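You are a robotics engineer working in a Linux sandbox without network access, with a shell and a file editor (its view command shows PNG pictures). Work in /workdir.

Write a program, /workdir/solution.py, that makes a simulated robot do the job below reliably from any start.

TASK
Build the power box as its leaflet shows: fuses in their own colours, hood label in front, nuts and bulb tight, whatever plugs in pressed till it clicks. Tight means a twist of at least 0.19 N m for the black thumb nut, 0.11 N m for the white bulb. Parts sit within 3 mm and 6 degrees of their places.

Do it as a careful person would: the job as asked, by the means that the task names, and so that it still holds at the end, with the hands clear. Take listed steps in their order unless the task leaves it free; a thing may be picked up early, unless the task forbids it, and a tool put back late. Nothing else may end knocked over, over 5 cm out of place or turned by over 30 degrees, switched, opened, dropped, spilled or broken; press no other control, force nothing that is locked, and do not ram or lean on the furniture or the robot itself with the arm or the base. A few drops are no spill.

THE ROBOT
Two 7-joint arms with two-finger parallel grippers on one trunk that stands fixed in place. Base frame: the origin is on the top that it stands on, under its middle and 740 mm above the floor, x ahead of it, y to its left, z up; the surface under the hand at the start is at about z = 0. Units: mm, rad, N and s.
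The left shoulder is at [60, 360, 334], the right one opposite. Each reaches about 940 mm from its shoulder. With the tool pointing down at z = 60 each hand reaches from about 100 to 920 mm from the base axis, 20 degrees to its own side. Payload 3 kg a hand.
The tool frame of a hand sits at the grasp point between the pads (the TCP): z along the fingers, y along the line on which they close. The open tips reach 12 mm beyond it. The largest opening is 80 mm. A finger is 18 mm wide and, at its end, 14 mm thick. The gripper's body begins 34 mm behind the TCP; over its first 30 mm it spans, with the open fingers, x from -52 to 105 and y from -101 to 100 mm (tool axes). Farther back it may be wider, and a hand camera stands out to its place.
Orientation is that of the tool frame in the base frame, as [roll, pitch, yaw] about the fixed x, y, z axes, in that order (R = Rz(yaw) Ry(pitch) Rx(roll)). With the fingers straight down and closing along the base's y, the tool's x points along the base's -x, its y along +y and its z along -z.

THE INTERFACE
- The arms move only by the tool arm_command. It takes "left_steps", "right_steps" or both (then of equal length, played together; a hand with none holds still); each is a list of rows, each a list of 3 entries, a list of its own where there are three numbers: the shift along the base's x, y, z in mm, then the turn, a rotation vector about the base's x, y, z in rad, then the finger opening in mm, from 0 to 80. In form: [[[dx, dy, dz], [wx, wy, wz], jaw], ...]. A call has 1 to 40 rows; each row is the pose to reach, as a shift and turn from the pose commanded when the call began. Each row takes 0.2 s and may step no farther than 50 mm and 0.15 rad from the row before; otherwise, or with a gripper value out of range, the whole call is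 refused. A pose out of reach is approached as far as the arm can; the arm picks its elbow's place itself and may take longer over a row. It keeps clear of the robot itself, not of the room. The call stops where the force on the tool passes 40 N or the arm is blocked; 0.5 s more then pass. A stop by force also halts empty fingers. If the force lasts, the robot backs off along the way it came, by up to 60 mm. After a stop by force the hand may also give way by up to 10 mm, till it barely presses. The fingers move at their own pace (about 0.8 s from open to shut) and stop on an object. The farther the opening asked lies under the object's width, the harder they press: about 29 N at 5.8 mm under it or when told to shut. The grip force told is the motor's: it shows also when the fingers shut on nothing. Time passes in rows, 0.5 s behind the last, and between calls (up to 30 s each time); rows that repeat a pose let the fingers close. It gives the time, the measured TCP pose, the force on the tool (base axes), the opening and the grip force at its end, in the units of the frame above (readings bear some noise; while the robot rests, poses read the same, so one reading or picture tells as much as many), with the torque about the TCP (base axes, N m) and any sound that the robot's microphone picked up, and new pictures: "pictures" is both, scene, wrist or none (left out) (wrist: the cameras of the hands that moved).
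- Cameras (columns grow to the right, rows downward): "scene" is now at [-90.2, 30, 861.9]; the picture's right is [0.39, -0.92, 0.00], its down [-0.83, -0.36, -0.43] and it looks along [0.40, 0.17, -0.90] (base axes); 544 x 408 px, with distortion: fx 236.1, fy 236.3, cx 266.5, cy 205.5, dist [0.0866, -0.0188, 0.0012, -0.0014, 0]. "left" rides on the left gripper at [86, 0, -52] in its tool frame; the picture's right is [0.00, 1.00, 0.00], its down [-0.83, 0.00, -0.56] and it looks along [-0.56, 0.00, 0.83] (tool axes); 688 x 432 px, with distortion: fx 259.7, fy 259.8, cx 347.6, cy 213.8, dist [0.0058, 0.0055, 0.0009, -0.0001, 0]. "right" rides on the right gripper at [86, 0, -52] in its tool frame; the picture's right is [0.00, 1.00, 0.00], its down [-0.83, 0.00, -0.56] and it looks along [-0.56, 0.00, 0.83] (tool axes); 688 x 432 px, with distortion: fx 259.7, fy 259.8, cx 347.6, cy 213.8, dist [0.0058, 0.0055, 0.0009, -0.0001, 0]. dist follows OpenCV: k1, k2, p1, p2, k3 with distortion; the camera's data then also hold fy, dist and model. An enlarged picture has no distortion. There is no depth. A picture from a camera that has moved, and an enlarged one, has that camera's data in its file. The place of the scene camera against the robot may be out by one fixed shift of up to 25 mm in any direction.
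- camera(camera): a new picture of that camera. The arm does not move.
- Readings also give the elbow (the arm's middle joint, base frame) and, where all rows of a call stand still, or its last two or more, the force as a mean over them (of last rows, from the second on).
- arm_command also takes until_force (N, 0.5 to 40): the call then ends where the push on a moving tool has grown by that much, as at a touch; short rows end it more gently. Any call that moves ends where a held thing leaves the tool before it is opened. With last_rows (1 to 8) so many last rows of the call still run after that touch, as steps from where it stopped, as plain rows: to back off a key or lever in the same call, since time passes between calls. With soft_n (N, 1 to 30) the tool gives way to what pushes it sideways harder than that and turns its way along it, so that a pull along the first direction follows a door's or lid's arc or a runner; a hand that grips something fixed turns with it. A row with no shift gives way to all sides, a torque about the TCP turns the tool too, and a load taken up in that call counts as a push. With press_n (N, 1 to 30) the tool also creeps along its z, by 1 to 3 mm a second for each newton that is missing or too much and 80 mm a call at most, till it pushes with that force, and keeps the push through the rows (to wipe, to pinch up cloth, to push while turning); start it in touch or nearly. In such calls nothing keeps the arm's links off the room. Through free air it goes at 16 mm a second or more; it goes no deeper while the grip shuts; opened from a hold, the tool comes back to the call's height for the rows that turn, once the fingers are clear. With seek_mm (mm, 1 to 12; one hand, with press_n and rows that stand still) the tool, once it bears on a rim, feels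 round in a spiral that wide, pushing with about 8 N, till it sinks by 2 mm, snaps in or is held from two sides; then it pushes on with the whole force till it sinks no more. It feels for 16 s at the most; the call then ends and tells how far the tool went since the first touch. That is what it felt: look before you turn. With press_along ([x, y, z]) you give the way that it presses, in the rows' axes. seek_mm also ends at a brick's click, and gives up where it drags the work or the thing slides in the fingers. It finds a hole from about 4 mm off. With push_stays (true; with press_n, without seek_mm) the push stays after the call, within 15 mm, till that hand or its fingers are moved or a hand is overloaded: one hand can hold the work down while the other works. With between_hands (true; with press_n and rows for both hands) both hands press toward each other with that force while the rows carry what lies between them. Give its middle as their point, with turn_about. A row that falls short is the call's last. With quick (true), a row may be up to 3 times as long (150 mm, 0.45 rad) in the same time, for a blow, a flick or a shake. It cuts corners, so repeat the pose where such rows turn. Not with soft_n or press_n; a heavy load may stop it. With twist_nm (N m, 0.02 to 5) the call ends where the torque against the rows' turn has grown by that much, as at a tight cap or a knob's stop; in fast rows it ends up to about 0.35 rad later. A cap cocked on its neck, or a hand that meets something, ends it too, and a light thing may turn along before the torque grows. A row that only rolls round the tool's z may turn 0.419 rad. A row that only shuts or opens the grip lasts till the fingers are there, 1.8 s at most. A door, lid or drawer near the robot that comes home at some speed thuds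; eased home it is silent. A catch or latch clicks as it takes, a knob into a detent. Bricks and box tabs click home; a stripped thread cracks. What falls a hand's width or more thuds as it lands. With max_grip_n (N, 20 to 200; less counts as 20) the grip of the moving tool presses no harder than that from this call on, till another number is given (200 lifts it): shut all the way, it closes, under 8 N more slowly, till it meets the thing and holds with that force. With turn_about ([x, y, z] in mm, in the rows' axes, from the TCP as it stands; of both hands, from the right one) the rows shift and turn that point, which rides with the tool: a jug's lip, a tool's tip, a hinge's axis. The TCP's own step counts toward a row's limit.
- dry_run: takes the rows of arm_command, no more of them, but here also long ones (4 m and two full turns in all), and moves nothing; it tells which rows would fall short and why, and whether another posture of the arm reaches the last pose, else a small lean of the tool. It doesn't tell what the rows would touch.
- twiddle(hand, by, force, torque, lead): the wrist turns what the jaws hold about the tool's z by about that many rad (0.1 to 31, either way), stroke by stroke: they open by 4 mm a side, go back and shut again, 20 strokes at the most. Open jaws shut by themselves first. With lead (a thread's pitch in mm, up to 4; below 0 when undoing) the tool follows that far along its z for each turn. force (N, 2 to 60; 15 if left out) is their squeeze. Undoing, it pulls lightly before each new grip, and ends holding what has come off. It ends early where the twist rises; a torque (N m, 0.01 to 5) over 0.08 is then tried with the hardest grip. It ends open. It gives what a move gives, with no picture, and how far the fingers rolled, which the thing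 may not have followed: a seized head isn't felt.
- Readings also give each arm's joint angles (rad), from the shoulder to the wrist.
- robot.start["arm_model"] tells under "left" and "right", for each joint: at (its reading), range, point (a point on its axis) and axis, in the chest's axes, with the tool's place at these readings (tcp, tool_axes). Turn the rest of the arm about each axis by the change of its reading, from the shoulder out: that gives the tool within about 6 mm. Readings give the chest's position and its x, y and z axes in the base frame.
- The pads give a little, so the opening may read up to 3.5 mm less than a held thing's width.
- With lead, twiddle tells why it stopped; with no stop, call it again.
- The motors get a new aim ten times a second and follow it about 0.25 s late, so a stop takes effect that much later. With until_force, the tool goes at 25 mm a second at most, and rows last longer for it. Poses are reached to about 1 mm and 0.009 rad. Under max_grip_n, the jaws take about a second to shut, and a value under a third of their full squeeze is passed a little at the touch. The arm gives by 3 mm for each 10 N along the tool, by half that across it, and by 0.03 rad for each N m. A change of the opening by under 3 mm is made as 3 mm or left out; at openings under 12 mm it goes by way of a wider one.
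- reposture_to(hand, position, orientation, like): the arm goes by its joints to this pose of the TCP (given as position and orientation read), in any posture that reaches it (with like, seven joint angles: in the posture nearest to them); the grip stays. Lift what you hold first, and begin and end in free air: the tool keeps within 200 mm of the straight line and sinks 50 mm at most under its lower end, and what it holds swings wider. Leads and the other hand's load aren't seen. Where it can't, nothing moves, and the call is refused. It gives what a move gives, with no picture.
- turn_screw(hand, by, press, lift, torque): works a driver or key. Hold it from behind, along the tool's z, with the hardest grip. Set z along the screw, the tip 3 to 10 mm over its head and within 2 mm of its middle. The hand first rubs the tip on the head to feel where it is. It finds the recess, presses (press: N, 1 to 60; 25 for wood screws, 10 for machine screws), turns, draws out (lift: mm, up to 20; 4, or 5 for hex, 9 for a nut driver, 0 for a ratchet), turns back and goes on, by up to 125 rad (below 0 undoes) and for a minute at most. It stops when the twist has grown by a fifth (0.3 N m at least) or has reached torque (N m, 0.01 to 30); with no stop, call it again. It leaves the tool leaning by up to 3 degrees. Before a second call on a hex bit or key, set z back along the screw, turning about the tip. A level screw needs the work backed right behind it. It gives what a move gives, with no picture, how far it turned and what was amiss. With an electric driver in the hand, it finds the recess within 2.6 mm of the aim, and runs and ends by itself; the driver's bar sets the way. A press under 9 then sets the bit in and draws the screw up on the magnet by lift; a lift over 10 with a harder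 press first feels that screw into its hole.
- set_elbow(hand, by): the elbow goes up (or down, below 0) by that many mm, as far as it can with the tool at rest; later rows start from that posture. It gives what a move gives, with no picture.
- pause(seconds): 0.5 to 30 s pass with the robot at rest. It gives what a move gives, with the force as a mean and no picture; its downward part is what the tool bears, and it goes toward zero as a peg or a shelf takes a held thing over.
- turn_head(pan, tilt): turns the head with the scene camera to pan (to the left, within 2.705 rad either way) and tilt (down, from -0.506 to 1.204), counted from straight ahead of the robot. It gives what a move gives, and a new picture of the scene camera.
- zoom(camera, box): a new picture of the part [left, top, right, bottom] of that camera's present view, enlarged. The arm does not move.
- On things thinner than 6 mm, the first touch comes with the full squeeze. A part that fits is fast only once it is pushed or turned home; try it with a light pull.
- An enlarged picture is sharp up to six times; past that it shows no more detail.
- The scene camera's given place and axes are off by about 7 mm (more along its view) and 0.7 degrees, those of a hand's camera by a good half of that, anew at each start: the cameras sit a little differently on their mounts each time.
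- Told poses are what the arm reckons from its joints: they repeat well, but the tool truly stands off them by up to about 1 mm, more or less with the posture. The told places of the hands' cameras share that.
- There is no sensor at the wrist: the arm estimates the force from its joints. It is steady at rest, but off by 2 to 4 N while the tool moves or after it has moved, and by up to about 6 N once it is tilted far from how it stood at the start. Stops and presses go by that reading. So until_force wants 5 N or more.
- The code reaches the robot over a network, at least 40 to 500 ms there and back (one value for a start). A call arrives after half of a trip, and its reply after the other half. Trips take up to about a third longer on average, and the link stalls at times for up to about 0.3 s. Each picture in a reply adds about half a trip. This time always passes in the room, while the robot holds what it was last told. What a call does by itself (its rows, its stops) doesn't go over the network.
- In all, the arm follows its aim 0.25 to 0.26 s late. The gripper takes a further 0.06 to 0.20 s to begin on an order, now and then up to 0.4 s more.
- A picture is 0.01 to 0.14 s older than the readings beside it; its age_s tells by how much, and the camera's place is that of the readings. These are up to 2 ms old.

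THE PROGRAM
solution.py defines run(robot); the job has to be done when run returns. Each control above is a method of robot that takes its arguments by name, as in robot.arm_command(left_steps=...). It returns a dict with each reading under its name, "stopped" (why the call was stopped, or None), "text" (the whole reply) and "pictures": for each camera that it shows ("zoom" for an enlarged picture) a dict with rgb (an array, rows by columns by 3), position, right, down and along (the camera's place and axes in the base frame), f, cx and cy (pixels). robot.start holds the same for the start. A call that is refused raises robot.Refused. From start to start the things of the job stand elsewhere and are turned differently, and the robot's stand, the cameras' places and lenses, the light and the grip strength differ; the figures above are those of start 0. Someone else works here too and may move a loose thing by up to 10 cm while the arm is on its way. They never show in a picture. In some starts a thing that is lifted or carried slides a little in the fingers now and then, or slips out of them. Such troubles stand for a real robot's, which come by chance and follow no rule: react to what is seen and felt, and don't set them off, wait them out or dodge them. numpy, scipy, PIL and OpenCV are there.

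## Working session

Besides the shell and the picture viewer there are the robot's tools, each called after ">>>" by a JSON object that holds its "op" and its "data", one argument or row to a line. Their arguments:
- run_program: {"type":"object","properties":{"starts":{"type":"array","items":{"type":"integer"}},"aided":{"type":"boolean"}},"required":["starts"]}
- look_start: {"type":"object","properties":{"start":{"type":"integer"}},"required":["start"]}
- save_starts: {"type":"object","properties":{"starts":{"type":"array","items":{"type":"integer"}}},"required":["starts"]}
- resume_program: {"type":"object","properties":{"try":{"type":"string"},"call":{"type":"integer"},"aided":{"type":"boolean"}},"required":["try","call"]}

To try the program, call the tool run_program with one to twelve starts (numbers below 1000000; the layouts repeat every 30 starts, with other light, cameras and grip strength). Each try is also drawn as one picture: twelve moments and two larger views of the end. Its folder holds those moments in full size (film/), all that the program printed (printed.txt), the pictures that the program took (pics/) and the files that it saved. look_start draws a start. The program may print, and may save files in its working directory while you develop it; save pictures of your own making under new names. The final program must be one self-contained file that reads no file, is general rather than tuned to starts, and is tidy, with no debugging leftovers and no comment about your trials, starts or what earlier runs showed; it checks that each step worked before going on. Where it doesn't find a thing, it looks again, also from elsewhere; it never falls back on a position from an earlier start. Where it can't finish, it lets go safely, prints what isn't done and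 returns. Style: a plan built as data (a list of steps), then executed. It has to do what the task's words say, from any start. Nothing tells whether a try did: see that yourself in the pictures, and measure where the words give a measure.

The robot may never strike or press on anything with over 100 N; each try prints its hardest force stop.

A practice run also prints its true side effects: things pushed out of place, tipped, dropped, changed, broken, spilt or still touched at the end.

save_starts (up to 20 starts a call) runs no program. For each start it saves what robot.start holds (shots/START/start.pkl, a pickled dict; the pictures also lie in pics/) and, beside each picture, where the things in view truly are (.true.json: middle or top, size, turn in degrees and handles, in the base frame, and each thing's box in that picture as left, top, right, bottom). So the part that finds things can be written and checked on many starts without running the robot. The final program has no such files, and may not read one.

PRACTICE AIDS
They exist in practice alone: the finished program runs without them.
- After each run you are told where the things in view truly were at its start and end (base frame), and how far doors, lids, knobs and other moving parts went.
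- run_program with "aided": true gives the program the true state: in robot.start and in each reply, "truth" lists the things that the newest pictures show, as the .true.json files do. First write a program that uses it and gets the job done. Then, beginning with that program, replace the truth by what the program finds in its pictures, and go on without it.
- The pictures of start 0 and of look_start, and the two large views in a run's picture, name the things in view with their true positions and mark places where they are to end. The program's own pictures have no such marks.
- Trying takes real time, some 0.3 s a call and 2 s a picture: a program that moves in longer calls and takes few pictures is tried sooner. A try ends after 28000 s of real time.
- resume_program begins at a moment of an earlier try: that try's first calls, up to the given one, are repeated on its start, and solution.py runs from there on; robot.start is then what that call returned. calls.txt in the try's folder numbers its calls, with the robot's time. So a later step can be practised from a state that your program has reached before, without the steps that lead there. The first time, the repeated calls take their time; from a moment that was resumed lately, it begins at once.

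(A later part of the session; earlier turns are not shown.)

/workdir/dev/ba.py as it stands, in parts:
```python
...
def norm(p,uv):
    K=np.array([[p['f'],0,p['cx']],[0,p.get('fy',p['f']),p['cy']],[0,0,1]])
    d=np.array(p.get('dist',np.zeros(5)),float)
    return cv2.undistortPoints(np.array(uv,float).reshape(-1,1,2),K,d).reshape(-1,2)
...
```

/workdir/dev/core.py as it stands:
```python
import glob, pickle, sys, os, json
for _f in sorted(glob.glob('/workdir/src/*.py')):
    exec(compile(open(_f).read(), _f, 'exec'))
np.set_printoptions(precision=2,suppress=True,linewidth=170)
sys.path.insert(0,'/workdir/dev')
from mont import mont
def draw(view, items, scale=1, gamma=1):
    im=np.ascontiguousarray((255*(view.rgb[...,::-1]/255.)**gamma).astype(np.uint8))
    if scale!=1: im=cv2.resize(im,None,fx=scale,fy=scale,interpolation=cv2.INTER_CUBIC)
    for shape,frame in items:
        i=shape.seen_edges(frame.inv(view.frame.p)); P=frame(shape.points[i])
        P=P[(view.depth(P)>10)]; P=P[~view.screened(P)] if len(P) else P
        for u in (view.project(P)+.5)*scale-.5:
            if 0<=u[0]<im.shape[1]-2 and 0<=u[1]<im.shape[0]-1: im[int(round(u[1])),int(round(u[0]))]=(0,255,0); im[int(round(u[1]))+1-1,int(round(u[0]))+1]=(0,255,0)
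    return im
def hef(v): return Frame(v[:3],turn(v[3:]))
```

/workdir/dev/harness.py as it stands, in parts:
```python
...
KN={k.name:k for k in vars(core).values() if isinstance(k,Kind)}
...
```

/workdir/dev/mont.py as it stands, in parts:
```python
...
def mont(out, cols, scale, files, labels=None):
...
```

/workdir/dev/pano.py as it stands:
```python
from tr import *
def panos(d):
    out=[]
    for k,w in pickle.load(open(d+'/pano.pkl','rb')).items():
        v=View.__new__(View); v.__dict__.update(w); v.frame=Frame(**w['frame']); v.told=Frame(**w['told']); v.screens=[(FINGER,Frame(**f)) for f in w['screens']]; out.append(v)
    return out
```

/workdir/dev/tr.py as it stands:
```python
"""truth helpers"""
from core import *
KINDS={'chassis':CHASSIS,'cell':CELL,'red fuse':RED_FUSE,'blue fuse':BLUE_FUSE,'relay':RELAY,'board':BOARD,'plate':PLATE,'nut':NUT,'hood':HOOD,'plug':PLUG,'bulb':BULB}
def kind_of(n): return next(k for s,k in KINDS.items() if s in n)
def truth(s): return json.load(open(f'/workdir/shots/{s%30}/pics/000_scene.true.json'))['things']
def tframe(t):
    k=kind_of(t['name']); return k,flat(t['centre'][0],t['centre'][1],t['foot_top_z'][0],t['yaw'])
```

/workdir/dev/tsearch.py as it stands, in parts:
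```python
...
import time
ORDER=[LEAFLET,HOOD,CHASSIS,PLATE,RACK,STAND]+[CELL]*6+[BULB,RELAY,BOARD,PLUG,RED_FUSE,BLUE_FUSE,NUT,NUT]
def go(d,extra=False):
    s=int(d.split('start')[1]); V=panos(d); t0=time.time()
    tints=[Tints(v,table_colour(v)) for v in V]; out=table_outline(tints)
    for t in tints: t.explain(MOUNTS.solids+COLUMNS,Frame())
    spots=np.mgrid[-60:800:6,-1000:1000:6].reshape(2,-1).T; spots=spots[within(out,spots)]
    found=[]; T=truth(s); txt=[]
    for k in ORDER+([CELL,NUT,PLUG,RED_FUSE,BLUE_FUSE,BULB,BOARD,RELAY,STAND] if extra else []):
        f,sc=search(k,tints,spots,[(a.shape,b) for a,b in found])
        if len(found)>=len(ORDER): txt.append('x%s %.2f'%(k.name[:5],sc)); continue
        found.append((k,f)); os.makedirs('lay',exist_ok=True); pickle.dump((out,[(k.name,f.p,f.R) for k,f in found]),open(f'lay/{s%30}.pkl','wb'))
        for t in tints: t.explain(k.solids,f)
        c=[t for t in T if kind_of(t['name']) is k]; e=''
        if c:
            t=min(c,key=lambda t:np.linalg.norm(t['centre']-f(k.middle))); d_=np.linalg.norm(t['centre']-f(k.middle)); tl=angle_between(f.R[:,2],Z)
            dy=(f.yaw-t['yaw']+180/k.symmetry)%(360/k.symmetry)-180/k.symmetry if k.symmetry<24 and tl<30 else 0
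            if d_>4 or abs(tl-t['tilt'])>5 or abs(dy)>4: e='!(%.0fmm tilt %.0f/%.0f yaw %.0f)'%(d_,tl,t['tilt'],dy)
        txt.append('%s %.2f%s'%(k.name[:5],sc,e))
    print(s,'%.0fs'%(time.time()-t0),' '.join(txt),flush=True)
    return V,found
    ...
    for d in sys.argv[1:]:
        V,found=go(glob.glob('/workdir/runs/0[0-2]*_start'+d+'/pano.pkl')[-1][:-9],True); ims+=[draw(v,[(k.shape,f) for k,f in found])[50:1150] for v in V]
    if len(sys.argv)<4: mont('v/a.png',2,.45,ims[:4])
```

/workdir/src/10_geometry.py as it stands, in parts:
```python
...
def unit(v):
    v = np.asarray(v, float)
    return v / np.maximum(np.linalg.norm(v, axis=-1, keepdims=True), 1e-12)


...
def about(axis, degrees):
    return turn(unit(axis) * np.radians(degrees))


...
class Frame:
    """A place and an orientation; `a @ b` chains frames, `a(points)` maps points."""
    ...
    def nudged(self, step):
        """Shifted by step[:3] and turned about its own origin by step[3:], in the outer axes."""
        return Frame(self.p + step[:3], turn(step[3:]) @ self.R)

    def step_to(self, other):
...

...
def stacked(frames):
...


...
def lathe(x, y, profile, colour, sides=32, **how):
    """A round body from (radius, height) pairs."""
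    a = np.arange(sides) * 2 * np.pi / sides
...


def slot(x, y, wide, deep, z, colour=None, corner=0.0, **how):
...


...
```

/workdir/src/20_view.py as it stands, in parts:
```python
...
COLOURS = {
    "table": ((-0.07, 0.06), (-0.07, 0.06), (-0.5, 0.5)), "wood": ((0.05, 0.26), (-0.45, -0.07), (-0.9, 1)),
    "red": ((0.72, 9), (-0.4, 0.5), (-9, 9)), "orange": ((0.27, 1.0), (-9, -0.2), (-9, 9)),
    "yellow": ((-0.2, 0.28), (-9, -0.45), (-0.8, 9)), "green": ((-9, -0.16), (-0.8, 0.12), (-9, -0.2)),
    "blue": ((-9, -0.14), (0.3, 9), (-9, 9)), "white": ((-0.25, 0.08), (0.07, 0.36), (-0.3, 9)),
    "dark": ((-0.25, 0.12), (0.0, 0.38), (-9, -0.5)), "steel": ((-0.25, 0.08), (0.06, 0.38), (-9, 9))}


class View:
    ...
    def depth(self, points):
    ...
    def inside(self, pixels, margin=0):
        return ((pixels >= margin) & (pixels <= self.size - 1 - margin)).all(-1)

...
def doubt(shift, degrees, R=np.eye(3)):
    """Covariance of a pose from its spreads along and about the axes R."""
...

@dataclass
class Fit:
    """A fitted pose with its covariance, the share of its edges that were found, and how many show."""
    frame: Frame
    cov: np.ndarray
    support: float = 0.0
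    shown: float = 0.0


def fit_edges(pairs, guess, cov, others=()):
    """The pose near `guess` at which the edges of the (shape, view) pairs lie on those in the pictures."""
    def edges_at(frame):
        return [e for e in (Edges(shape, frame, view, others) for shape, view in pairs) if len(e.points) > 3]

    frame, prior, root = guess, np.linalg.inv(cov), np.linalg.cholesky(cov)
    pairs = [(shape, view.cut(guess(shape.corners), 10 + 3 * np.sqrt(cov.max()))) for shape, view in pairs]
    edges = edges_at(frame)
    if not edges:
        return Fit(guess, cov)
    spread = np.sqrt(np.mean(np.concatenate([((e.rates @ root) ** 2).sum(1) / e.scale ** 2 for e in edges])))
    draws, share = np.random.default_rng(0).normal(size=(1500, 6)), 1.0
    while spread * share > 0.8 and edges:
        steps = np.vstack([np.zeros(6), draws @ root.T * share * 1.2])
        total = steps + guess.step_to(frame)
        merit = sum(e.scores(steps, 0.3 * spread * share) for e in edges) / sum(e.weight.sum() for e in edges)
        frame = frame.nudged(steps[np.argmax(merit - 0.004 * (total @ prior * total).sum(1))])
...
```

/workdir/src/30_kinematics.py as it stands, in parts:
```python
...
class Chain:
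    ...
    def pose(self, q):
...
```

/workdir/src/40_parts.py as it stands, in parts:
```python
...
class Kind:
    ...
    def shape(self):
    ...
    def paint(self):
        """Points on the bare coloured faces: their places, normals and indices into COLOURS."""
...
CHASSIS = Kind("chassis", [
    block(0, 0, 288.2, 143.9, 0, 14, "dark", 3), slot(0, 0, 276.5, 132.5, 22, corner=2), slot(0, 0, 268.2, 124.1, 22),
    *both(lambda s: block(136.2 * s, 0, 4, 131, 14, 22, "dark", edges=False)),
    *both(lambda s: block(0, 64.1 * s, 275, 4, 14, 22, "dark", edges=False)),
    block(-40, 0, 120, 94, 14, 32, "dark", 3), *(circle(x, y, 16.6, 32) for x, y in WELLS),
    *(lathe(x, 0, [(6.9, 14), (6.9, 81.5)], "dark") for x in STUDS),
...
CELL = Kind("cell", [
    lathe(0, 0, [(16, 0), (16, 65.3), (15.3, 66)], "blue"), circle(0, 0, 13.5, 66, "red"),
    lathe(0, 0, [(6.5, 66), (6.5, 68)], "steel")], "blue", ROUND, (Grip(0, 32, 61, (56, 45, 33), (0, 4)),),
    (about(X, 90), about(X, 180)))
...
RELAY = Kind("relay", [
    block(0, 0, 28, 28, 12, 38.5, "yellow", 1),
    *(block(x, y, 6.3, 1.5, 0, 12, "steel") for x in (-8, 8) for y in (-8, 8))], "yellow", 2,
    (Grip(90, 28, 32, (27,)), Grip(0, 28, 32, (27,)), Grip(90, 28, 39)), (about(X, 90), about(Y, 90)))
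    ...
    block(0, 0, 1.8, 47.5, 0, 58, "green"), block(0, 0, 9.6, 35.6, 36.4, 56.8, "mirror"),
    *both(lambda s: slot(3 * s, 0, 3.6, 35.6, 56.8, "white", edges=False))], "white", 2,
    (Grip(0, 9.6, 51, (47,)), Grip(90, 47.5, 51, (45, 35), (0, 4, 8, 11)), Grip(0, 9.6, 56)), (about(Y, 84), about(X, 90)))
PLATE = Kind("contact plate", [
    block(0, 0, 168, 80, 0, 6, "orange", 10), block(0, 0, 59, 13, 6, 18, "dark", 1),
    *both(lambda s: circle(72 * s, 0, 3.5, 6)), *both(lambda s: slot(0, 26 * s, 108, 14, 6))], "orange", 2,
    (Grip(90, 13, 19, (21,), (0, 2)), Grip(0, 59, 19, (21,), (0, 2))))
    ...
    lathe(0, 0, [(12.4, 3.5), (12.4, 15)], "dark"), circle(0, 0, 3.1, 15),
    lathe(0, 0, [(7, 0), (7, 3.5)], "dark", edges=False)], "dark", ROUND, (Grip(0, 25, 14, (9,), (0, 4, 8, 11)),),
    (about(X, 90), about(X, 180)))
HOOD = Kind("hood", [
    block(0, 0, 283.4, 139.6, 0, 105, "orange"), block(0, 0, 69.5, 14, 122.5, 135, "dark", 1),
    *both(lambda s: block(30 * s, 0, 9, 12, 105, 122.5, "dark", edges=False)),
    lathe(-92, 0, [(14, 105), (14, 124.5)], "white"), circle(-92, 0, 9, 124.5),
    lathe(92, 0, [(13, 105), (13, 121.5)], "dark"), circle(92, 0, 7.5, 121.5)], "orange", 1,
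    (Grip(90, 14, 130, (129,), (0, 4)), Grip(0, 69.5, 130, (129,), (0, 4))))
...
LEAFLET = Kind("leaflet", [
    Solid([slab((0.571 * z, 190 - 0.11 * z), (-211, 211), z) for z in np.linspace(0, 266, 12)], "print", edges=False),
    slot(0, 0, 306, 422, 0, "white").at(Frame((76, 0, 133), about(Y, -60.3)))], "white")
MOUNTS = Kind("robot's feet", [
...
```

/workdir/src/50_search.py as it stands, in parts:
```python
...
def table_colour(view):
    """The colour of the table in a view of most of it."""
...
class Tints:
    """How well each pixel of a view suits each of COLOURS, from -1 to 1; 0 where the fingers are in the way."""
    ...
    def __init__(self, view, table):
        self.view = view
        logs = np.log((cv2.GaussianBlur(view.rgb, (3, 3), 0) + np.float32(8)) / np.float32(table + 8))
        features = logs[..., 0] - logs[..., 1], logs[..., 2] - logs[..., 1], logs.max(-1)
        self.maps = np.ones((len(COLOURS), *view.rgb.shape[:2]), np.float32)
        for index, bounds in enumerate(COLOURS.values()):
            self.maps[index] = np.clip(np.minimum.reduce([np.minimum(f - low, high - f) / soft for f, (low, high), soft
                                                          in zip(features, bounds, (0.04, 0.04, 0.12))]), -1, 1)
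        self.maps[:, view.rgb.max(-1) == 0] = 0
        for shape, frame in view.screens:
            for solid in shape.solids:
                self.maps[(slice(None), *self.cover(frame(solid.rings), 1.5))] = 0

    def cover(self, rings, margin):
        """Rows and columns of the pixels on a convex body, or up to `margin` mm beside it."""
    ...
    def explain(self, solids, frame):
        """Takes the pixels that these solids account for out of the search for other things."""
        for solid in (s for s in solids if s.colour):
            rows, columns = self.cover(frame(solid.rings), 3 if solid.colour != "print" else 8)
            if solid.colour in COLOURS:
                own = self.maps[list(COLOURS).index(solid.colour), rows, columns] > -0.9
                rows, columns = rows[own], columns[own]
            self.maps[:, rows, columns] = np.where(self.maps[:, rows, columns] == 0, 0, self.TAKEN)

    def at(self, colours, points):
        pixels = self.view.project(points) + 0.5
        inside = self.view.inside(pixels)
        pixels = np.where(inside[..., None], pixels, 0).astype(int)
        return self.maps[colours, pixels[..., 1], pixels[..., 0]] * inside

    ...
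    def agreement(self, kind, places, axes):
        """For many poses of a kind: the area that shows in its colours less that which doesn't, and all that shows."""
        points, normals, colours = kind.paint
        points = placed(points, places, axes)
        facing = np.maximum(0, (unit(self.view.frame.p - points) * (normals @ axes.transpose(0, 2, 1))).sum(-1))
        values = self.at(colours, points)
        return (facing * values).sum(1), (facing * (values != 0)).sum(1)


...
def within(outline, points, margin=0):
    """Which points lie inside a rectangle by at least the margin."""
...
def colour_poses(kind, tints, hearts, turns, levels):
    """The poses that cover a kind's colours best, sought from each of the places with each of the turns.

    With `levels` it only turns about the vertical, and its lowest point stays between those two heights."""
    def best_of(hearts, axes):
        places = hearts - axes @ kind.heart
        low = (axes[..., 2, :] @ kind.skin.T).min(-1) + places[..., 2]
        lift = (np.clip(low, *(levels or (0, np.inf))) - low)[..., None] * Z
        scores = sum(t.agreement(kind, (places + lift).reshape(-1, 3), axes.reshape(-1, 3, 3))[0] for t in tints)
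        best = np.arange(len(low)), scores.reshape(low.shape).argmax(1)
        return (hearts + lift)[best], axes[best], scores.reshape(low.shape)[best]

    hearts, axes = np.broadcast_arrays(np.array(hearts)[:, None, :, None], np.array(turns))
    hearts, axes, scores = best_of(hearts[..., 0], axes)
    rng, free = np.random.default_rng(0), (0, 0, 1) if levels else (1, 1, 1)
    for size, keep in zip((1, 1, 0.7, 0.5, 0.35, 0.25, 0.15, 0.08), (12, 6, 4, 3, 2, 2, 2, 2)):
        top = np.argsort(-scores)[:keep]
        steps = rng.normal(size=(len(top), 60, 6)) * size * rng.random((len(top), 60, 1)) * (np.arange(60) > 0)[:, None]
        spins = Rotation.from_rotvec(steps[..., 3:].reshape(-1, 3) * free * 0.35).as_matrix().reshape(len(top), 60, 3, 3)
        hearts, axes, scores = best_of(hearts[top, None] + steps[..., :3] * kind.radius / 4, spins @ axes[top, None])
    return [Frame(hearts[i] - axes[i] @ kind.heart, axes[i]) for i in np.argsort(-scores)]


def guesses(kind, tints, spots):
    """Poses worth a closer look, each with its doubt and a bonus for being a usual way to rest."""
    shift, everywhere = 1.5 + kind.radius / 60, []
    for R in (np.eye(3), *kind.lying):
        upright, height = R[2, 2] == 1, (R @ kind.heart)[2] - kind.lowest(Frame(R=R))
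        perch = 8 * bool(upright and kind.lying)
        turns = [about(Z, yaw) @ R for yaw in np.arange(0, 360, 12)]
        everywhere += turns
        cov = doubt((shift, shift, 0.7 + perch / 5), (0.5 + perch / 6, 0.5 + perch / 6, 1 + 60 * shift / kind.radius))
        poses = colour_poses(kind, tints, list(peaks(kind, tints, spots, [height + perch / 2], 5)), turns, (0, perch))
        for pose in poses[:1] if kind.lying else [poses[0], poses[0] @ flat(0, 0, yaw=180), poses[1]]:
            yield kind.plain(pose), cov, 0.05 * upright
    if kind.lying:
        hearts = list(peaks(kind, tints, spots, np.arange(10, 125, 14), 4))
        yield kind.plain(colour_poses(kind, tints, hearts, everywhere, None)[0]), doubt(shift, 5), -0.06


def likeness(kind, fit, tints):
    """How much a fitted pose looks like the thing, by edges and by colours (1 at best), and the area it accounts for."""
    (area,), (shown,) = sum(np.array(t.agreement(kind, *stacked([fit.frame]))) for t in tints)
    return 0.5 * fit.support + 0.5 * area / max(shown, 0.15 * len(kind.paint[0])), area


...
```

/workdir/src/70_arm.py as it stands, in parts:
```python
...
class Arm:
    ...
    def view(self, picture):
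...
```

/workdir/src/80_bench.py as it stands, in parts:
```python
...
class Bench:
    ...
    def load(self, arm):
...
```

```bash
cd /workdir && python - <<'E'
s=open('src/50_search.py').read()
a=s.index('def likeness(')
s=s[:a]+'''def appraise(kind, pose, cov, tints, others):
    """Fits a pose to each view by itself, as the cameras don't quite agree.

    Gives the mean pose, how much it looks like the thing by edges and colours (1 at best), and the area in its colours."""
    fits = [fit_edges([(kind.shape, t.view)], pose, cov, others) for t in tints]
    area, shown = sum(np.ravel(t.agreement(kind, *stacked([fit.frame]))) for t, fit in zip(tints, fits))
    found = np.array([fit.support * fit.shown for fit in fits]) + 1e-6
    support = found.sum() / max(sum(fit.shown for fit in fits), 25)
    frame = pose.nudged(np.average([pose.step_to(fit.frame) for fit in fits], 0, found))
    return frame, 0.5 * support + 0.5 * area / max(shown, 0.12 * len(kind.paint[0])), area


def search(kind, tints, spots, others):
    """The likeliest pose of a kind near the spots, and its likeness."""
    found = [(*appraise(kind, pose, cov, tints, others), bonus) for pose, cov, bonus in guesses(kind, tints, spots)]
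    most = max(1.0, *(area for _, _, area, _ in found))
    return max(found, key=lambda f: f[1] + 0.3 * f[2] / most + f[3])[:2]
'''
s=s.replace("shift, everywhere = 1.5 + kind.radius / 60, []","shift, everywhere = 2 + kind.radius / 60, []")
open('src/50_search.py','w').write(s)
s=open('src/40_parts.py').read()
s=s.replace('edges=False))], "white", 2,','edges=False))], "green", 2,')
open('src/40_parts.py','w').write(s)
s=open('dev/tsearch.py').read()
s=s.replace("if len(found)>=len(ORDER): txt.append('x%s %.2f'%(k.name[:5],sc)); continue","if len(found)>=len(ORDER):\n            if sc>.3: txt.append('x%s %.2f@%d,%d'%(k.name[:5],sc,*f.p[:2]))\n            continue")
s=s.replace("txt.append('%s %.2f%s'%(k.name[:5],sc,e))","txt.append('%s%d%s'%(k.name[:2],100*sc,e))").replace("abs(dy)>4","abs(dy)>5").replace("d_>4","d_>5").replace("if c:\n","if c and not(k is CELL and len(c)<6 and min(np.linalg.norm(t['centre']-f(k.middle)) for t in c)>40):\n")
open('dev/tsearch.py','w').write(s)
E
cd dev; export OMP_NUM_THREADS=1 OPENBLAS_NUM_THREADS=1; rm -f v/a.png; (python tsearch.py 21 34 32 53 > o1.txt 2>&1 & python tsearch.py 31 7 > o2.txt 2>&1; wait); cat o1.txt o2.txt
```

```text
21 32s le29 ho69 ch55 co76 ra74 bu79 ce61 ce61 ce62 ce73!(3mm tilt 179/0 yaw 0) ce56 ce64 bu65 re68!(6mm tilt 1/0 yaw 0) ch44 pl59 re73!(2mm tilt 95/90 yaw 0) bl52 th67 th66!(1mm tilt 180/0 yaw 0) xthumb 0.59@603,746 xplug 0.35@349,751
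34 33s le54 ho72 ch57 co80 ra72 bu69 ce63 ce58 ce60 ce63 ce61 ce49 bu75 re55 ch59!(402mm tilt 37/3 yaw 0) pl71 re61 bl56 th70 th71 xthumb 0.60@52,960 xplug 0.35@256,952 xbulb 0.36@-96,530 xcharg 0.60@770,-359
32 34s le30 ho73 ch52 co80 ra76 bu55 ce59 ce58!(5mm tilt 0/0 yaw 0) ce58 ce55 ce53 ce46 bu52 re70!(5mm tilt 1/0 yaw -89) ch16!(390mm tilt 95/3 yaw 0) pl64 re68!(2mm tilt 85/90 yaw 0) bl60 th74 th63 xthumb 0.57@665,956 xplug 0.32@349,947 xbulb 0.42@666,132
53 32s le41 ho68 ch54 co81 ra74 bu77 ce63 ce60 ce59 ce62 ce63 ce60 bu54 re64!(2mm tilt 1/0 yaw 89) ch13!(316mm tilt 83/3 yaw 0) pl66 re47 bl59 th70 th72 xthumb 0.59@95,844 xblue  0.37@728,-135 xbulb 0.51@599,35
31 31s le51 ho73 ch53 co79 ra67 bu56 ce60 ce67 ce66!(6mm tilt 1/0 yaw 0) ce61 ce65 ce65 bu57!(583mm tilt 2/0 yaw 0) re71 ch46!(1092mm tilt 84/3 yaw 0) pl55!(12mm tilt 180/86 yaw 0) re70 bl71 th73 th71 xthumb 0.66@762,217 xbulb 0.57@586,-100 xcharg 0.45@785,532 xrelay 0.33@-82,-776
7 31s le37 ho76 ch53 co77 ra59 bu36 ce63 ce75!(1mm tilt 180/0 yaw 0) ce58 ce65 ce64 ce57 bu71 re64 ch42!(1093mm tilt 47/3 yaw 0) pl71!(7mm tilt 1/0 yaw 0) re62 bl75 th70!(6mm tilt 1/0 yaw 0) th70 xthumb 0.57@207,-765 xblue  0.47@752,-413 xbulb 0.43@611,-250 xcharg 0.40@784,640
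```

View /workdir/dev/v/a.png

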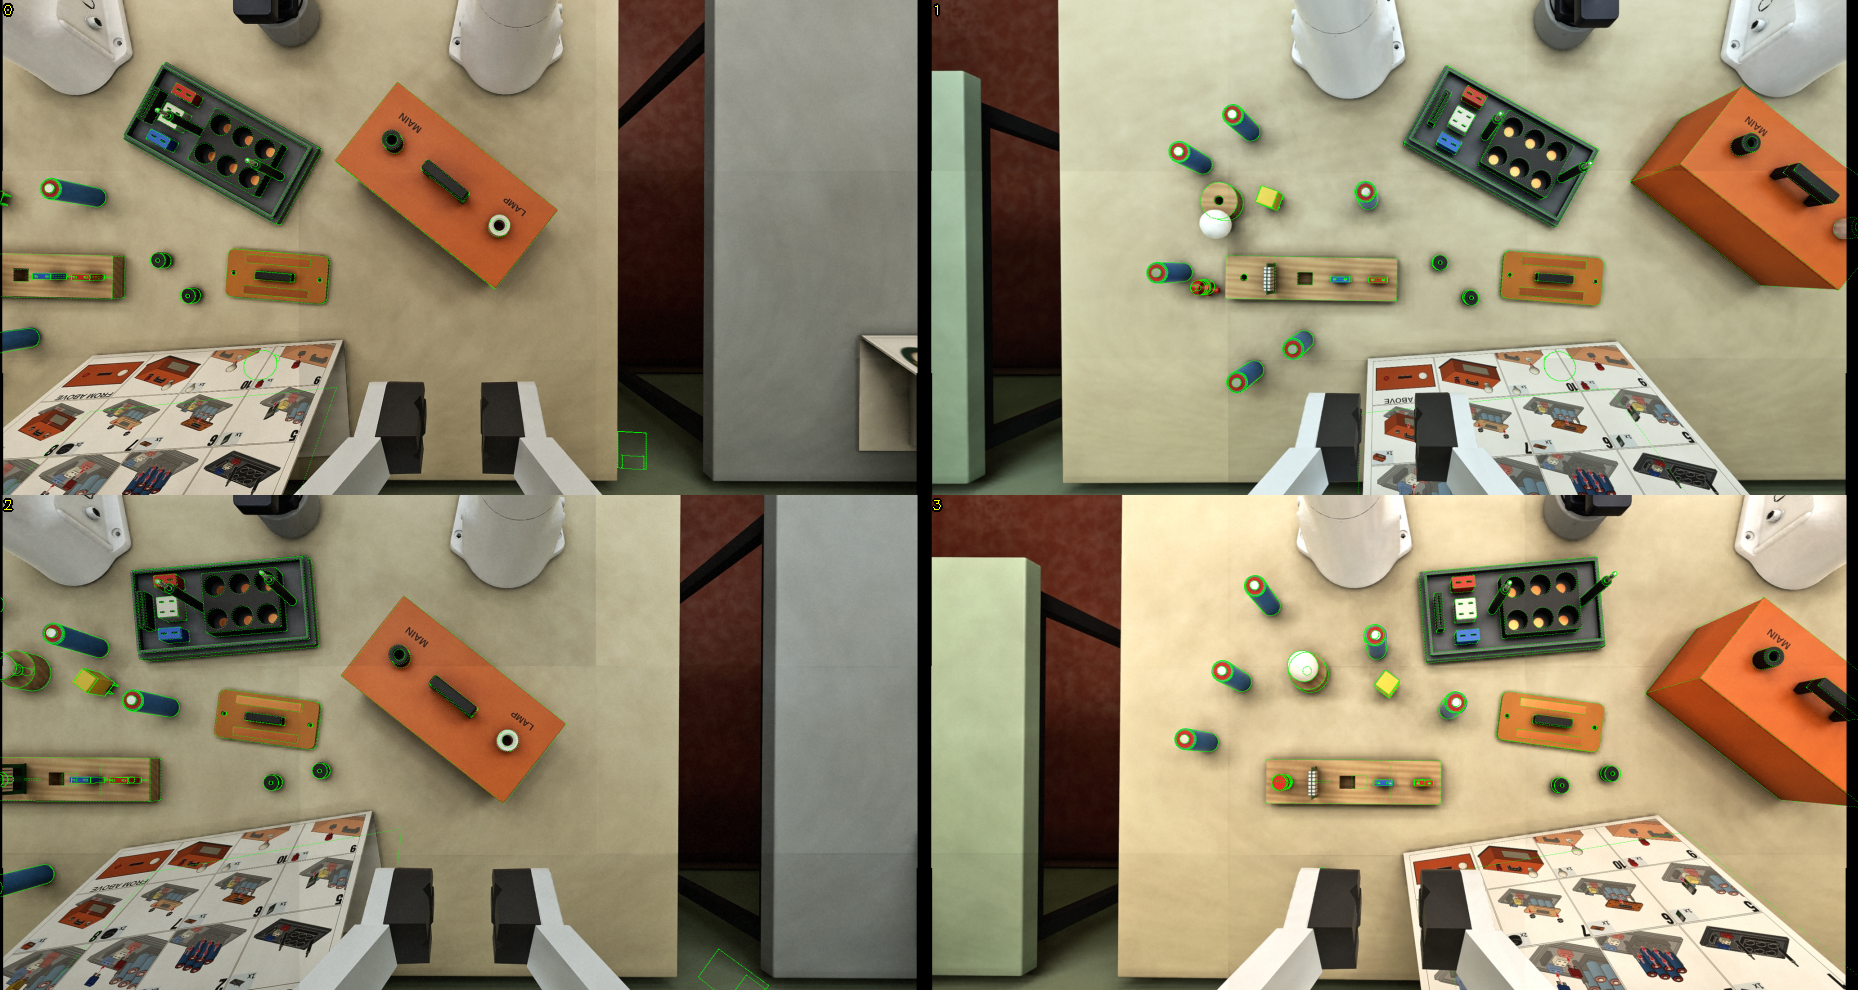

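```bash
cd /workdir && python - <<'E'
s=open('src/50_search.py').read()
a=s.index('def appraise(')
s=s[:a]+'''@dataclass
class Find:
    """A pose, how much it looks like the thing (1 at best), and the edge length and the area that it accounts for."""
    frame: Frame
    likeness: float
    evidence: np.ndarray
    bonus: float


def appraise(kind, tints, others, pose, cov, bonus):
    """Fits a pose to each view by itself, as the cameras don't quite agree."""
    fits = [fit_edges([(kind.shape, t.view)], pose, cov, others) for t in tints]
    area, shown = sum(np.ravel(t.agreement(kind, *stacked([fit.frame]))) for t, fit in zip(tints, fits))
    found, length = np.array([fit.support * fit.shown for fit in fits]) + 1e-6, sum(fit.shown for fit in fits)
    frame = pose.nudged(np.average([pose.step_to(fit.frame) for fit in fits], 0, found))
    likeness = 0.5 * found.sum() / max(length, 25) + 0.5 * area / max(shown, 0.12 * len(kind.paint[0]))
    return Find(frame, likeness, np.array([found.sum() - 0.3 * length, area]), bonus)


def search(kind, tints, spots, others, expected=()):
    """The likeliest find of a kind near the spots; `expected` may hold more guesses."""
    finds = [appraise(kind, tints, others, *guess) for guess in (*expected, *guesses(kind, tints, spots))]
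    most = np.maximum(1, np.max([find.evidence for find in finds], 0))
    return max(finds, key=lambda find: 0.5 * find.likeness + 0.35 * (find.evidence / most).sum() + find.bonus)
'''
s=s.replace("0.05 * upright","0.08 * upright").replace("doubt(shift, 5), -0.06","doubt(shift, 5), -0.08")
s=s.replace('''        self.maps[:, view.rgb.max(-1) == 0] = 0
''','''        self.maps[-1] = np.maximum(self.maps[-1], np.minimum(-self.maps[0], 0.3))
        self.maps[:, view.rgb.max(-1) == 0] = 0
''')
s=s.replace('''    def at(self, colours, points):''','''    def confine(self, outline):
        """Takes all that lies beyond the table out of the search."""
        inside = np.zeros(self.maps.shape[1:], bool)
        border = np.linspace(outline, np.roll(outline, 1, 0), 60).reshape(-1, 2)
        border = np.c_[border, np.zeros(len(border))]
        inside[self.cover(np.vstack([border[self.view.depth(border) > 30], self.view.frame.p * (1, 1, 0)]), 0)] = True
        self.maps[:, ~inside] = np.minimum(self.maps[:, ~inside], 0)

    def at(self, colours, points):''')
open('src/50_search.py','w').write(s)
s=open('src/20_view.py').read()
s=s.replace('''"steel": ((-0.25, 0.08), (0.06, 0.38), (-9, 9))}''','''"steel": ((-0.25, 0.08), (0.06, 0.38), (-9, 9))}
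COLOURS["print"] = COLOURS["white"]''')
open('src/20_view.py','w').write(s)
s=open('src/40_parts.py').read()
s=s.replace('edges=False))], "green", 2,','edges=False))], "white", 2,')
s=s.replace('np.linspace(0, 266, 12)], "print", edges=False)','np.linspace(0, 266, 12)], "card", edges=False)').replace('slot(0, 0, 306, 422, 0, "white").at(Frame((76, 0, 133), about(Y, -60.3)))], "white")','slot(0, 0, 306, 422, 0, "print").at(Frame((76, 0, 133), about(Y, -60.3)))], "print")')
s=s.replace('lathe(0, 0, [(7, 0), (7, 3.5)], "dark", edges=False)','lathe(0, 0, [(7, 0), (7, 3.5)], "dark")')
open('src/40_parts.py','w').write(s)
s=open('src/50_search.py').read()
s=s.replace('3 if solid.colour != "print" else 8','8 if solid.colour == "card" else 3')
open('src/50_search.py','w').write(s)
s=open('dev/tsearch.py').read()
s=s.replace('f,sc=search(k,tints,spots,[(a.shape,b) for a,b in found])','''if k is PLATE:
            for t in tints: t.confine(out)
        fd=search(k,tints,spots[within(out,spots,60 if k is LEAFLET else 15)],[(a.shape,b) for a,b in found]); f,sc=fd.frame,fd.likeness''').replace("ORDER=[LEAFLET,HOOD,CHASSIS,","ORDER=[HOOD,CHASSIS,LEAFLET,")
s=s.replace("txt.append('%s%d%s'%(k.name[:2],100*sc,e))","txt.append('%s%d%s'%(k.name[:2],100*sc,e)+('@%d,%d,%d'%(*f.p[:2],f.yaw) if k is LEAFLET else ''))").replace("d_>5","d_>7")
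s=s.replace("%(360/k.symmetry)-180/k.symmetry if","%(360/k.symmetry)-180/k.symmetry if k is not RELAY and")
open('dev/tsearch.py','w').write(s)
E
cd dev; export OMP_NUM_THREADS=1 OPENBLAS_NUM_THREADS=1; rm -f v/a.png; (python tsearch.py 21 34 32 53 60 63 65 66 68 69 > o1.txt 2>&1 & python tsearch.py 31 7 44 48 59 70 71 72 73 75 > o2.txt 2>&1; wait); cat o1.txt o2.txt
```

```text
21 32s ho69 ch55 le70@544,46,-1 co76 ra74 bu79 ce61 ce61 ce62 ce57 ce65 ce76!(3mm tilt 179/0 yaw 0) bu65 re68 ch44 pl65!(2mm tilt 6/180 yaw 0) re73!(2mm tilt 95/90 yaw 0) bl52 th68 th66 xthumb 0.54@561,-633
34 30s ho72 ch57 le46@711,247,100 co65 ra72 bu69 ce63 ce58 ce60 ce63 ce61 ce49 bu75 re55 ch26!(245mm tilt 48/3 yaw 0) pl68 re60 bl56 th70 th73 xthumb 0.53@55,953 xbulb 0.34@688,207
32 32s ho73 ch52 le43@605,196,15 co80 ra76 bu55 ce59 ce58 ce58 ce57 ce54 ce32 bu70 re70 ch3!(332mm tilt 90/3 yaw 0) pl64 re68!(2mm tilt 85/90 yaw 0) bl60 th73 th62 xrelay 0.33@-81,-439
53 31s ho68 ch54 le45@583,107,12 co81 ra74 bu76 ce63 ce60 ce59 ce62 ce63 ce60 bu69 re64 ch7!(374mm tilt 90/3 yaw 0) pl67 re47 bl58 th69 th70 xrelay 0.36@-100,-503
60 29s ho74 ch55 le82@505,208,-1 co78 ra63 bu56 ce66 ce65 ce67 ce62 ce60 ce56 bu74 re77 ch45 pl73 re70 bl67 th72 th75 xcell 0.39@12,30 xthumb 0.47@65,878
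63 31s ho74 ch53 le82@485,315,0 co75 ra67 bu23 ce61 ce62 ce63 ce61 ce62 ce55 bu78 re69 ch46 pl72 re61 bl56 th75 th74 xthumb 0.63@628,-443
65 27s ho68 ch52 le62@549,-176,0 co74 ra61 bu59 ce61 ce60 ce57 ce54 ce54 ce55 bu79 re61 ch16!(13mm tilt 2/3 yaw -80) pl68!(9mm tilt 1/0 yaw 0) re48 bl57!(6mm tilt 6/0 yaw -0) th71 th69 xrelay 0.33@-80,-788
66 34s ho75 ch48 le39@573,132,12 co80 ra66 bu19 ce66 ce66 ce66 ce65 ce58 ce61 bu78 re73!(7mm tilt 1/0 yaw 0) ch0!(587mm tilt 3/3 yaw 81) pl75 re61 bl62 th71 th67 xrelay 0.35@-114,-500
68 36s ho69 ch56 le81@547,110,0 co80 ra66 bu27 ce68 ce63 ce65 ce62 ce61 ce63 bu80 re66 ch49 pl73 re69 bl64 th71 th72 xthumb 0.67@106,842 xrelay 0.35@-103,-491
69 29s ho77 ch51 le64@556,15,2 co72 ra67 bu32 ce58 ce61 ce60 ce61 ce58 ce60 bu77 re69 ch45 pl64 re59 bl57 th73 th69 xcell 0.37@-73,1 xrelay 0.31@-104,-615
31 30s ho73 ch53 le70@554,-108,3 co78 ra67 bu56 ce60 ce67 ce66 ce61 ce65 ce65 bu86 re71 ch50 pl59!(1mm tilt 91/86 yaw 0) re70 bl71 th73 th71 xthumb 0.37@213,-841
7 29s ho76 ch53 le80@535,-68,8 co77 ra59 bu37 ce63 ce56 ce75 ce65 ce64 ce61 bu70 re64 ch44 pl68 re62 bl75 th70 th70 xblue  0.35@-7,48
44 29s ho72 ch50 le82@547,-52,0 co72 ra39 bu21 ce56 ce58 ce62 ce57 ce58 ce55 bu79 re64 ch-13!(427mm tilt 84/3 yaw 0) pl69 re60 bl71 th67 th71!(7mm tilt 1/0 yaw 0) xcell 0.30@1,-19 xrelay 0.32@-77,-752 xbulb  0.47@366,-582
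48 32s ho76 ch60 le82@491,167,-1 co78 ra72 bu76 ce68 ce69 ce67 ce67 ce64 ce60 bu64 re64 ch47 pl72 re67 bl66 th76 th71 xcell 0.35@-21,42 xthumb 0.53@70,871
59 30s ho77 ch55 le-10@602,131,-155 co56 ra38 bu77 ce63 ce62 ce57 ce25 ce26!(373mm tilt 129/0 yaw 0) ce-3!(465mm tilt 180/0 yaw 0) bu56 re-5!(288mm tilt 90/0 yaw 0) ch-7!(379mm tilt 1/3 yaw 67) pl74 re-20!(392mm tilt 90/0 yaw 0) bl14!(430mm tilt 90/0 yaw 0) th44!(426mm tilt 90/0 yaw 0) th8!(172mm tilt 1/0 yaw 0) xthumb 0.32@683,-442 xbulb 0.45@668,313
70 31s ho80 ch52 le74@542,101,-3 co81 ra72 bu20 ce65 ce62 ce64 ce56 ce61 ce56 bu79 re63 ch46 pl67 re52 bl62 th71 th74 xrelay 0.35@-101,-486
71 30s ho65 ch52 le77@553,118,0 co76 ra74 bu31 ce65 ce63 ce62 ce61 ce56 ce63 bu77 re62 ch32 pl74 re63 bl60 th73 th72 xrelay 0.31@-95,-508
72 36s ho62 ch48 le41@568,128,19 co73 ra66 bu62 ce59 ce62 ce57 ce59 ce55 ce63 bu72 re67 ch1!(592mm tilt 84/3 yaw 0) pl67 re57 bl62 th63 th67 xrelay 0.37@-77,-435
73 35s ho80 ch51 le80@517,102,0 co77 ra71 bu78 ce68 ce63 ce62 ce65 ce60 ce60 bu74 re66 ch29!(2mm tilt 2/3 yaw 7) pl64 re63 bl68 th73 th69 xthumb 0.44@584,-553
75 30s ho65 ch59 le77@528,120,2 co77 ra70 bu79 ce63 ce61 ce61 ce58 ce58 ce39 bu62 re67 ch49 pl69 re61 bl64 th71 th66 xcell 0.39@-15,51 xthumb 0.31@149,701
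```

```bash
cd /workdir/dev && cat > t.py <<'E'
from pano import *
from harness import KN
ims=[]
for s,d in ((34,'010'),(59,'011'),(72,'029')):
    V=panos(f'/workdir/runs/{d}_start{s}'); out,F=pickle.load(open(f'lay/{s%30}.pkl','rb'))
    F=[(KN[k],Frame(p,R)) for k,p,R in F]; print(out.ravel())
    for v in V:
        t=Tints(v,table_colour(v)); t.explain(MOUNTS.solids+COLUMNS,Frame())
        for k,f in F[:2]: t.explain(k.solids,f)
        w=copy.copy(v) if 0 else v; w.rgb=np.repeat(((t.maps[-1]+1)*127).astype(np.uint8)[...,None],3,2)
        im=draw(w,[(LEAFLET.shape,F[2][1])]); ims.append(cv2.dilate(im*(im[...,1:2]!=im[...,:1]),np.ones((5,5)))|im)
mont('v/a.png',2,.25,ims)
E
rm -f v/a.png; python t.py
```

```text
[ -86.47 -448.05  779.68 -455.85  792.43  959.71  -73.72  967.51]
[ -60. -460.  790. -460.  790.  960.  -60.  960.]
[ -70.  900.  -70. -510.  730. -510.  730.  900.]
```

View /workdir/dev/v/a.png

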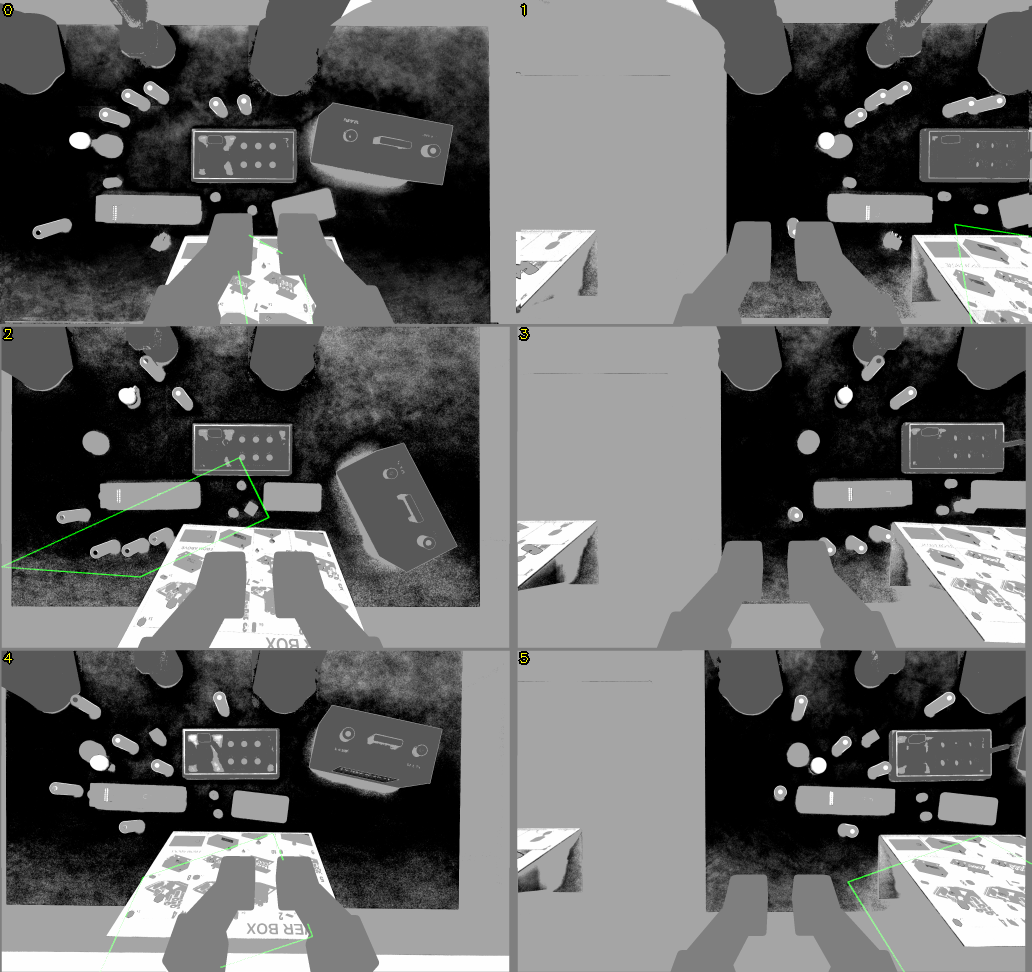

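```bash
cd /workdir && python - <<'E'
s=open('src/50_search.py').read()
s=s.replace("most = np.maximum(1, np.max([find.evidence for find in finds], 0))","most = 1 + np.abs([find.evidence for find in finds]).max(0)")
s=s.replace("for size, keep in zip((1, 1, 0.7, 0.5, 0.35, 0.25, 0.15, 0.08), (12, 6, 4, 3, 2, 2, 2, 2)):","for size, keep in zip(np.geomspace(2, 0.06, 14), (12, 8, 6, 4, 3, 3, 2, 2, 2, 2, 2, 2, 2, 2)):")
s=s.replace("steps = rng.normal(size=(len(top), 60, 6)) * size * rng.random((len(top), 60, 1)) * (np.arange(60) > 0)[:, None]","steps = rng.normal(size=(len(top), 50, 6)) * np.linspace(0, size, 50)[:, None]").replace("reshape(len(top), 60, 3, 3)","reshape(len(top), 50, 3, 3)").replace("free * 0.35","free * 0.3")
open('src/50_search.py','w').write(s)
s=open('dev/tsearch.py').read()
s=s.replace("RACK,STAND]+[CELL]*6+[BULB,RELAY,","RACK]+[CELL]*6+[BULB,STAND,RELAY,")
open('dev/tsearch.py','w').write(s)
E
cd dev; export OMP_NUM_THREADS=1 OPENBLAS_NUM_THREADS=1; (python tsearch.py 34 72 44 66 > o2.txt 2>&1 &  python -m cProfile -s tottime tsearch.py 59 | head -26 | cut -c1-170; wait); cat o2.txt
```

```text
59 31s ho77 ch55 le40@567,243,6 co78 ra66 ce62 ce64 ce59 ce55 ce62 ce56 bu59 bu76 re71 ch-7!(368mm tilt 0/3 yaw 65) pl74 re66 bl65 th72 th66 xcell 0.36@-17,24 xthumb 0.50
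         4527513 function calls (4511117 primitive calls) in 31.866 seconds

   Ordered by: internal time

   ncalls  tottime  percall  cumtime  percall filename:lineno(function)
   240865    8.075    0.000    8.075    0.000 {method 'reduce' of 'numpy.ufunc' objects}
    12735    5.943    0.000    6.328    0.000 20_view.py:49(project)
    22473    2.051    0.000    3.232    0.000 10_geometry.py:195(hides)
     3006    1.354    0.000    6.262    0.002 50_search.py:61(at)
     3004    1.323    0.000   12.327    0.004 50_search.py:76(agreement)
      479    1.217    0.003    7.142    0.015 20_view.py:116(scores)
     3004    1.040    0.000    1.042    0.000 10_geometry.py:80(placed)
     2611    0.734    0.000    0.875    0.000 numeric.py:1556(cross)
     4632    0.675    0.000    2.366    0.001 20_view.py:71(inside)
     2711    0.606    0.000    0.606    0.000 {remap}
      536    0.523    0.001    3.116    0.006 50_search.py:101(peaks)
     7392    0.476    0.000    2.219    0.000 10_geometry.py:17(unit)
        2    0.454    0.227    1.123    0.562 50_search.py:19(__init__)
    30599    0.441    0.000    2.653    0.000 _linalg.py:2623(norm)
    16298    0.382    0.000    0.382    0.000 _methods.py:98(_clip)
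      186    0.350    0.002    1.863    0.010 50_search.py:67(around)
      188    0.230    0.001    0.230    0.001 {resize}
      854    0.225    0.000    0.225    0.000 {GaussianBlur}
      214    0.208    0.001   13.297    0.062 20_view.py:160(fit_edges)
        2    0.198    0.099    0.317    0.158 core.py:7(draw)
34 29s ho72 ch57 le36@697,243,81 co77 ra72 ce64 ce60 ce59 ce60 ce59 ce48 bu74 bu74 re55 ch25!(246mm tilt 38/3 yaw 0) pl68 re58 bl56 th74 th71 xthumb 0.51@57,948 xbulb 0.30@690,209
72 28s ho62 ch48 le55@558,188,0 co73 ra66 ce61 ce58 ce60 ce58 ce54 ce60 bu47 bu63 re67 ch6!(523mm tilt 6/3 yaw 81) pl68 re58 bl62 th68 th64 xbulb 0.73@297,-169
44 25s ho72 ch50 le81@547,-52,0 co72 ra58 ce55 ce60 ce61 ce64 ce60 ce53 bu80 bu46 re63 ch-5!(267mm tilt 2/3 yaw 81) pl69 re61!(8mm tilt 1/0 yaw 1) bl69 th67 th71!(7mm tilt 1/0 yaw 0)
66 25s ho75 ch52 le40@528,139,-1 co81 ra66 ce65 ce65 ce66 ce65 ce57 ce61 bu73 bu40 re73!(7mm tilt 1/0 yaw 0) ch45 pl74 re61 bl62 th69 th70 xthumb 0.37@89,852 xrelay 0.35@-114,-524
```

```bash
cd /workdir && python - <<'E'
s=open('src/50_search.py').read()
s=s.replace('''        facing = np.maximum(0, (unit(self.view.frame.p - points) * (normals @ axes.transpose(0, 2, 1))).sum(-1))
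''','''        rays = self.view.frame.p - points
        facing = np.maximum(0, np.einsum("npi,npi->np", rays, normals @ axes.transpose(0, 2, 1)))
        facing *= self.view.frame.p[2] ** 2 * np.einsum("npi,npi->np", rays, rays) ** -1.5
''').replace("np.minimum(-self.maps[0], 0.3)","np.minimum(-self.maps[0], 0.15)")
a=s.index('def search(')
s=s[:a]+'''def search(kind, tints, spots, others, expected=(), rounds=3):
    """The likeliest find of a kind near the spots; `expected` may hold more guesses."""
    finds = [appraise(kind, tints, others, *guess) for guess in (*expected, *guesses(kind, tints, spots))]
    most = 1 + np.abs([find.evidence for find in finds]).max(0)
    best = max(finds, key=lambda find: 0.5 * find.likeness + 0.35 * (find.evidence / most).sum() + find.bonus)
    spots = spots[np.linalg.norm(spots - best.frame(kind.heart)[:2], axis=1) > 40]
    if best.likeness > 0.55 or rounds == 1 or len(spots) == 0:
        return best
    return max(best, search(kind, tints, spots, others, (), rounds - 1), key=lambda find: find.likeness + find.bonus)
'''
open('src/50_search.py','w').write(s)
s=open('src/20_view.py').read()
s=s.replace("        return ((pixels >= margin) & (pixels <= self.size - 1 - margin)).all(-1)","        x, y = np.moveaxis(pixels, -1, 0)\n        return (np.minimum(x, y) >= margin) & (x <= self.size[0] - 1 - margin) & (y <= self.size[1] - 1 - margin)")
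open('src/20_view.py','w').write(s)
s=open('dev/tsearch.py').read()
s=s.replace("[(a.shape,b) for a,b in found]); f,sc","[(a.shape,b) for a,b in found],rounds=3 if len(found)<len(ORDER) else 1); f,sc").replace("[:-9],True)","[:-9],False)")
open('dev/tsearch.py','w').write(s)
E
cd dev; export OMP_NUM_THREADS=1 OPENBLAS_NUM_THREADS=1; (python tsearch.py 34 72 44 66 > o2.txt 2>&1 &  python tsearch.py 59 32 53 65; wait); cat o2.txt
```

```text
59 18s ho77 ch54 le83@543,280,-2 co78 ra66 ce64 ce60 ce56 ce62 ce61 ce55 bu70 bu76 re70 ch46 pl74 re66 bl66 th77 th71
32 25s ho73 ch51 le80@556,258,0 co81 ra76 ce58 ce58 ce58 ce56 ce54 ce44 bu73 bu68 re70 ch44 pl67 re70!(2mm tilt 84/90 yaw 0) bl61 th77 th65
53 22s ho69 ch54 le82@549,157,0 co81 ra77 ce60 ce62 ce59 ce57 ce55 ce59 bu75 bu78 re64 ch42 pl70 re48 bl57 th71 th70
65 23s ho70 ch52 le70@547,-186,1 co74 ra62 ce59 ce55 ce55 ce60!(7mm tilt 0/0 yaw 0) ce61 ce54 bu77 bu65 re62 ch44 pl69 re48 bl46 th75 th71
34 22s ho72 ch55 le63@537,266,2 co80 ra73 ce64 ce61 ce59 ce62 ce60 ce52 bu76 bu73 re45!(3mm tilt 1/90 yaw 0) ch40 pl67 re60 bl56 th73 th76
72 21s ho62 ch47 le50@513,243,-3 co74 ra62 ce58 ce59 ce61 ce59 ce55 ce57 bu74 bu71 re67 ch40 pl71 re56 bl63 th68 th65
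44 25s ho75 ch46 le74@547,-49,0 co71 ra60 ce54 ce54 ce66 ce61 ce62 ce53 bu81 bu48 re67 ch2!(266mm tilt 2/3 yaw -75) pl75 re59 bl73 th71 th78!(7mm tilt 1/0 yaw 0)
66 22s ho74 ch52 le76@529,225,-2 co81 ra68 ce64 ce66 ce63 ce65 ce55 ce57 bu76 bu36 re75!(7mm tilt 1/0 yaw 0) ch47 pl74 re62 bl63 th72 th69
```

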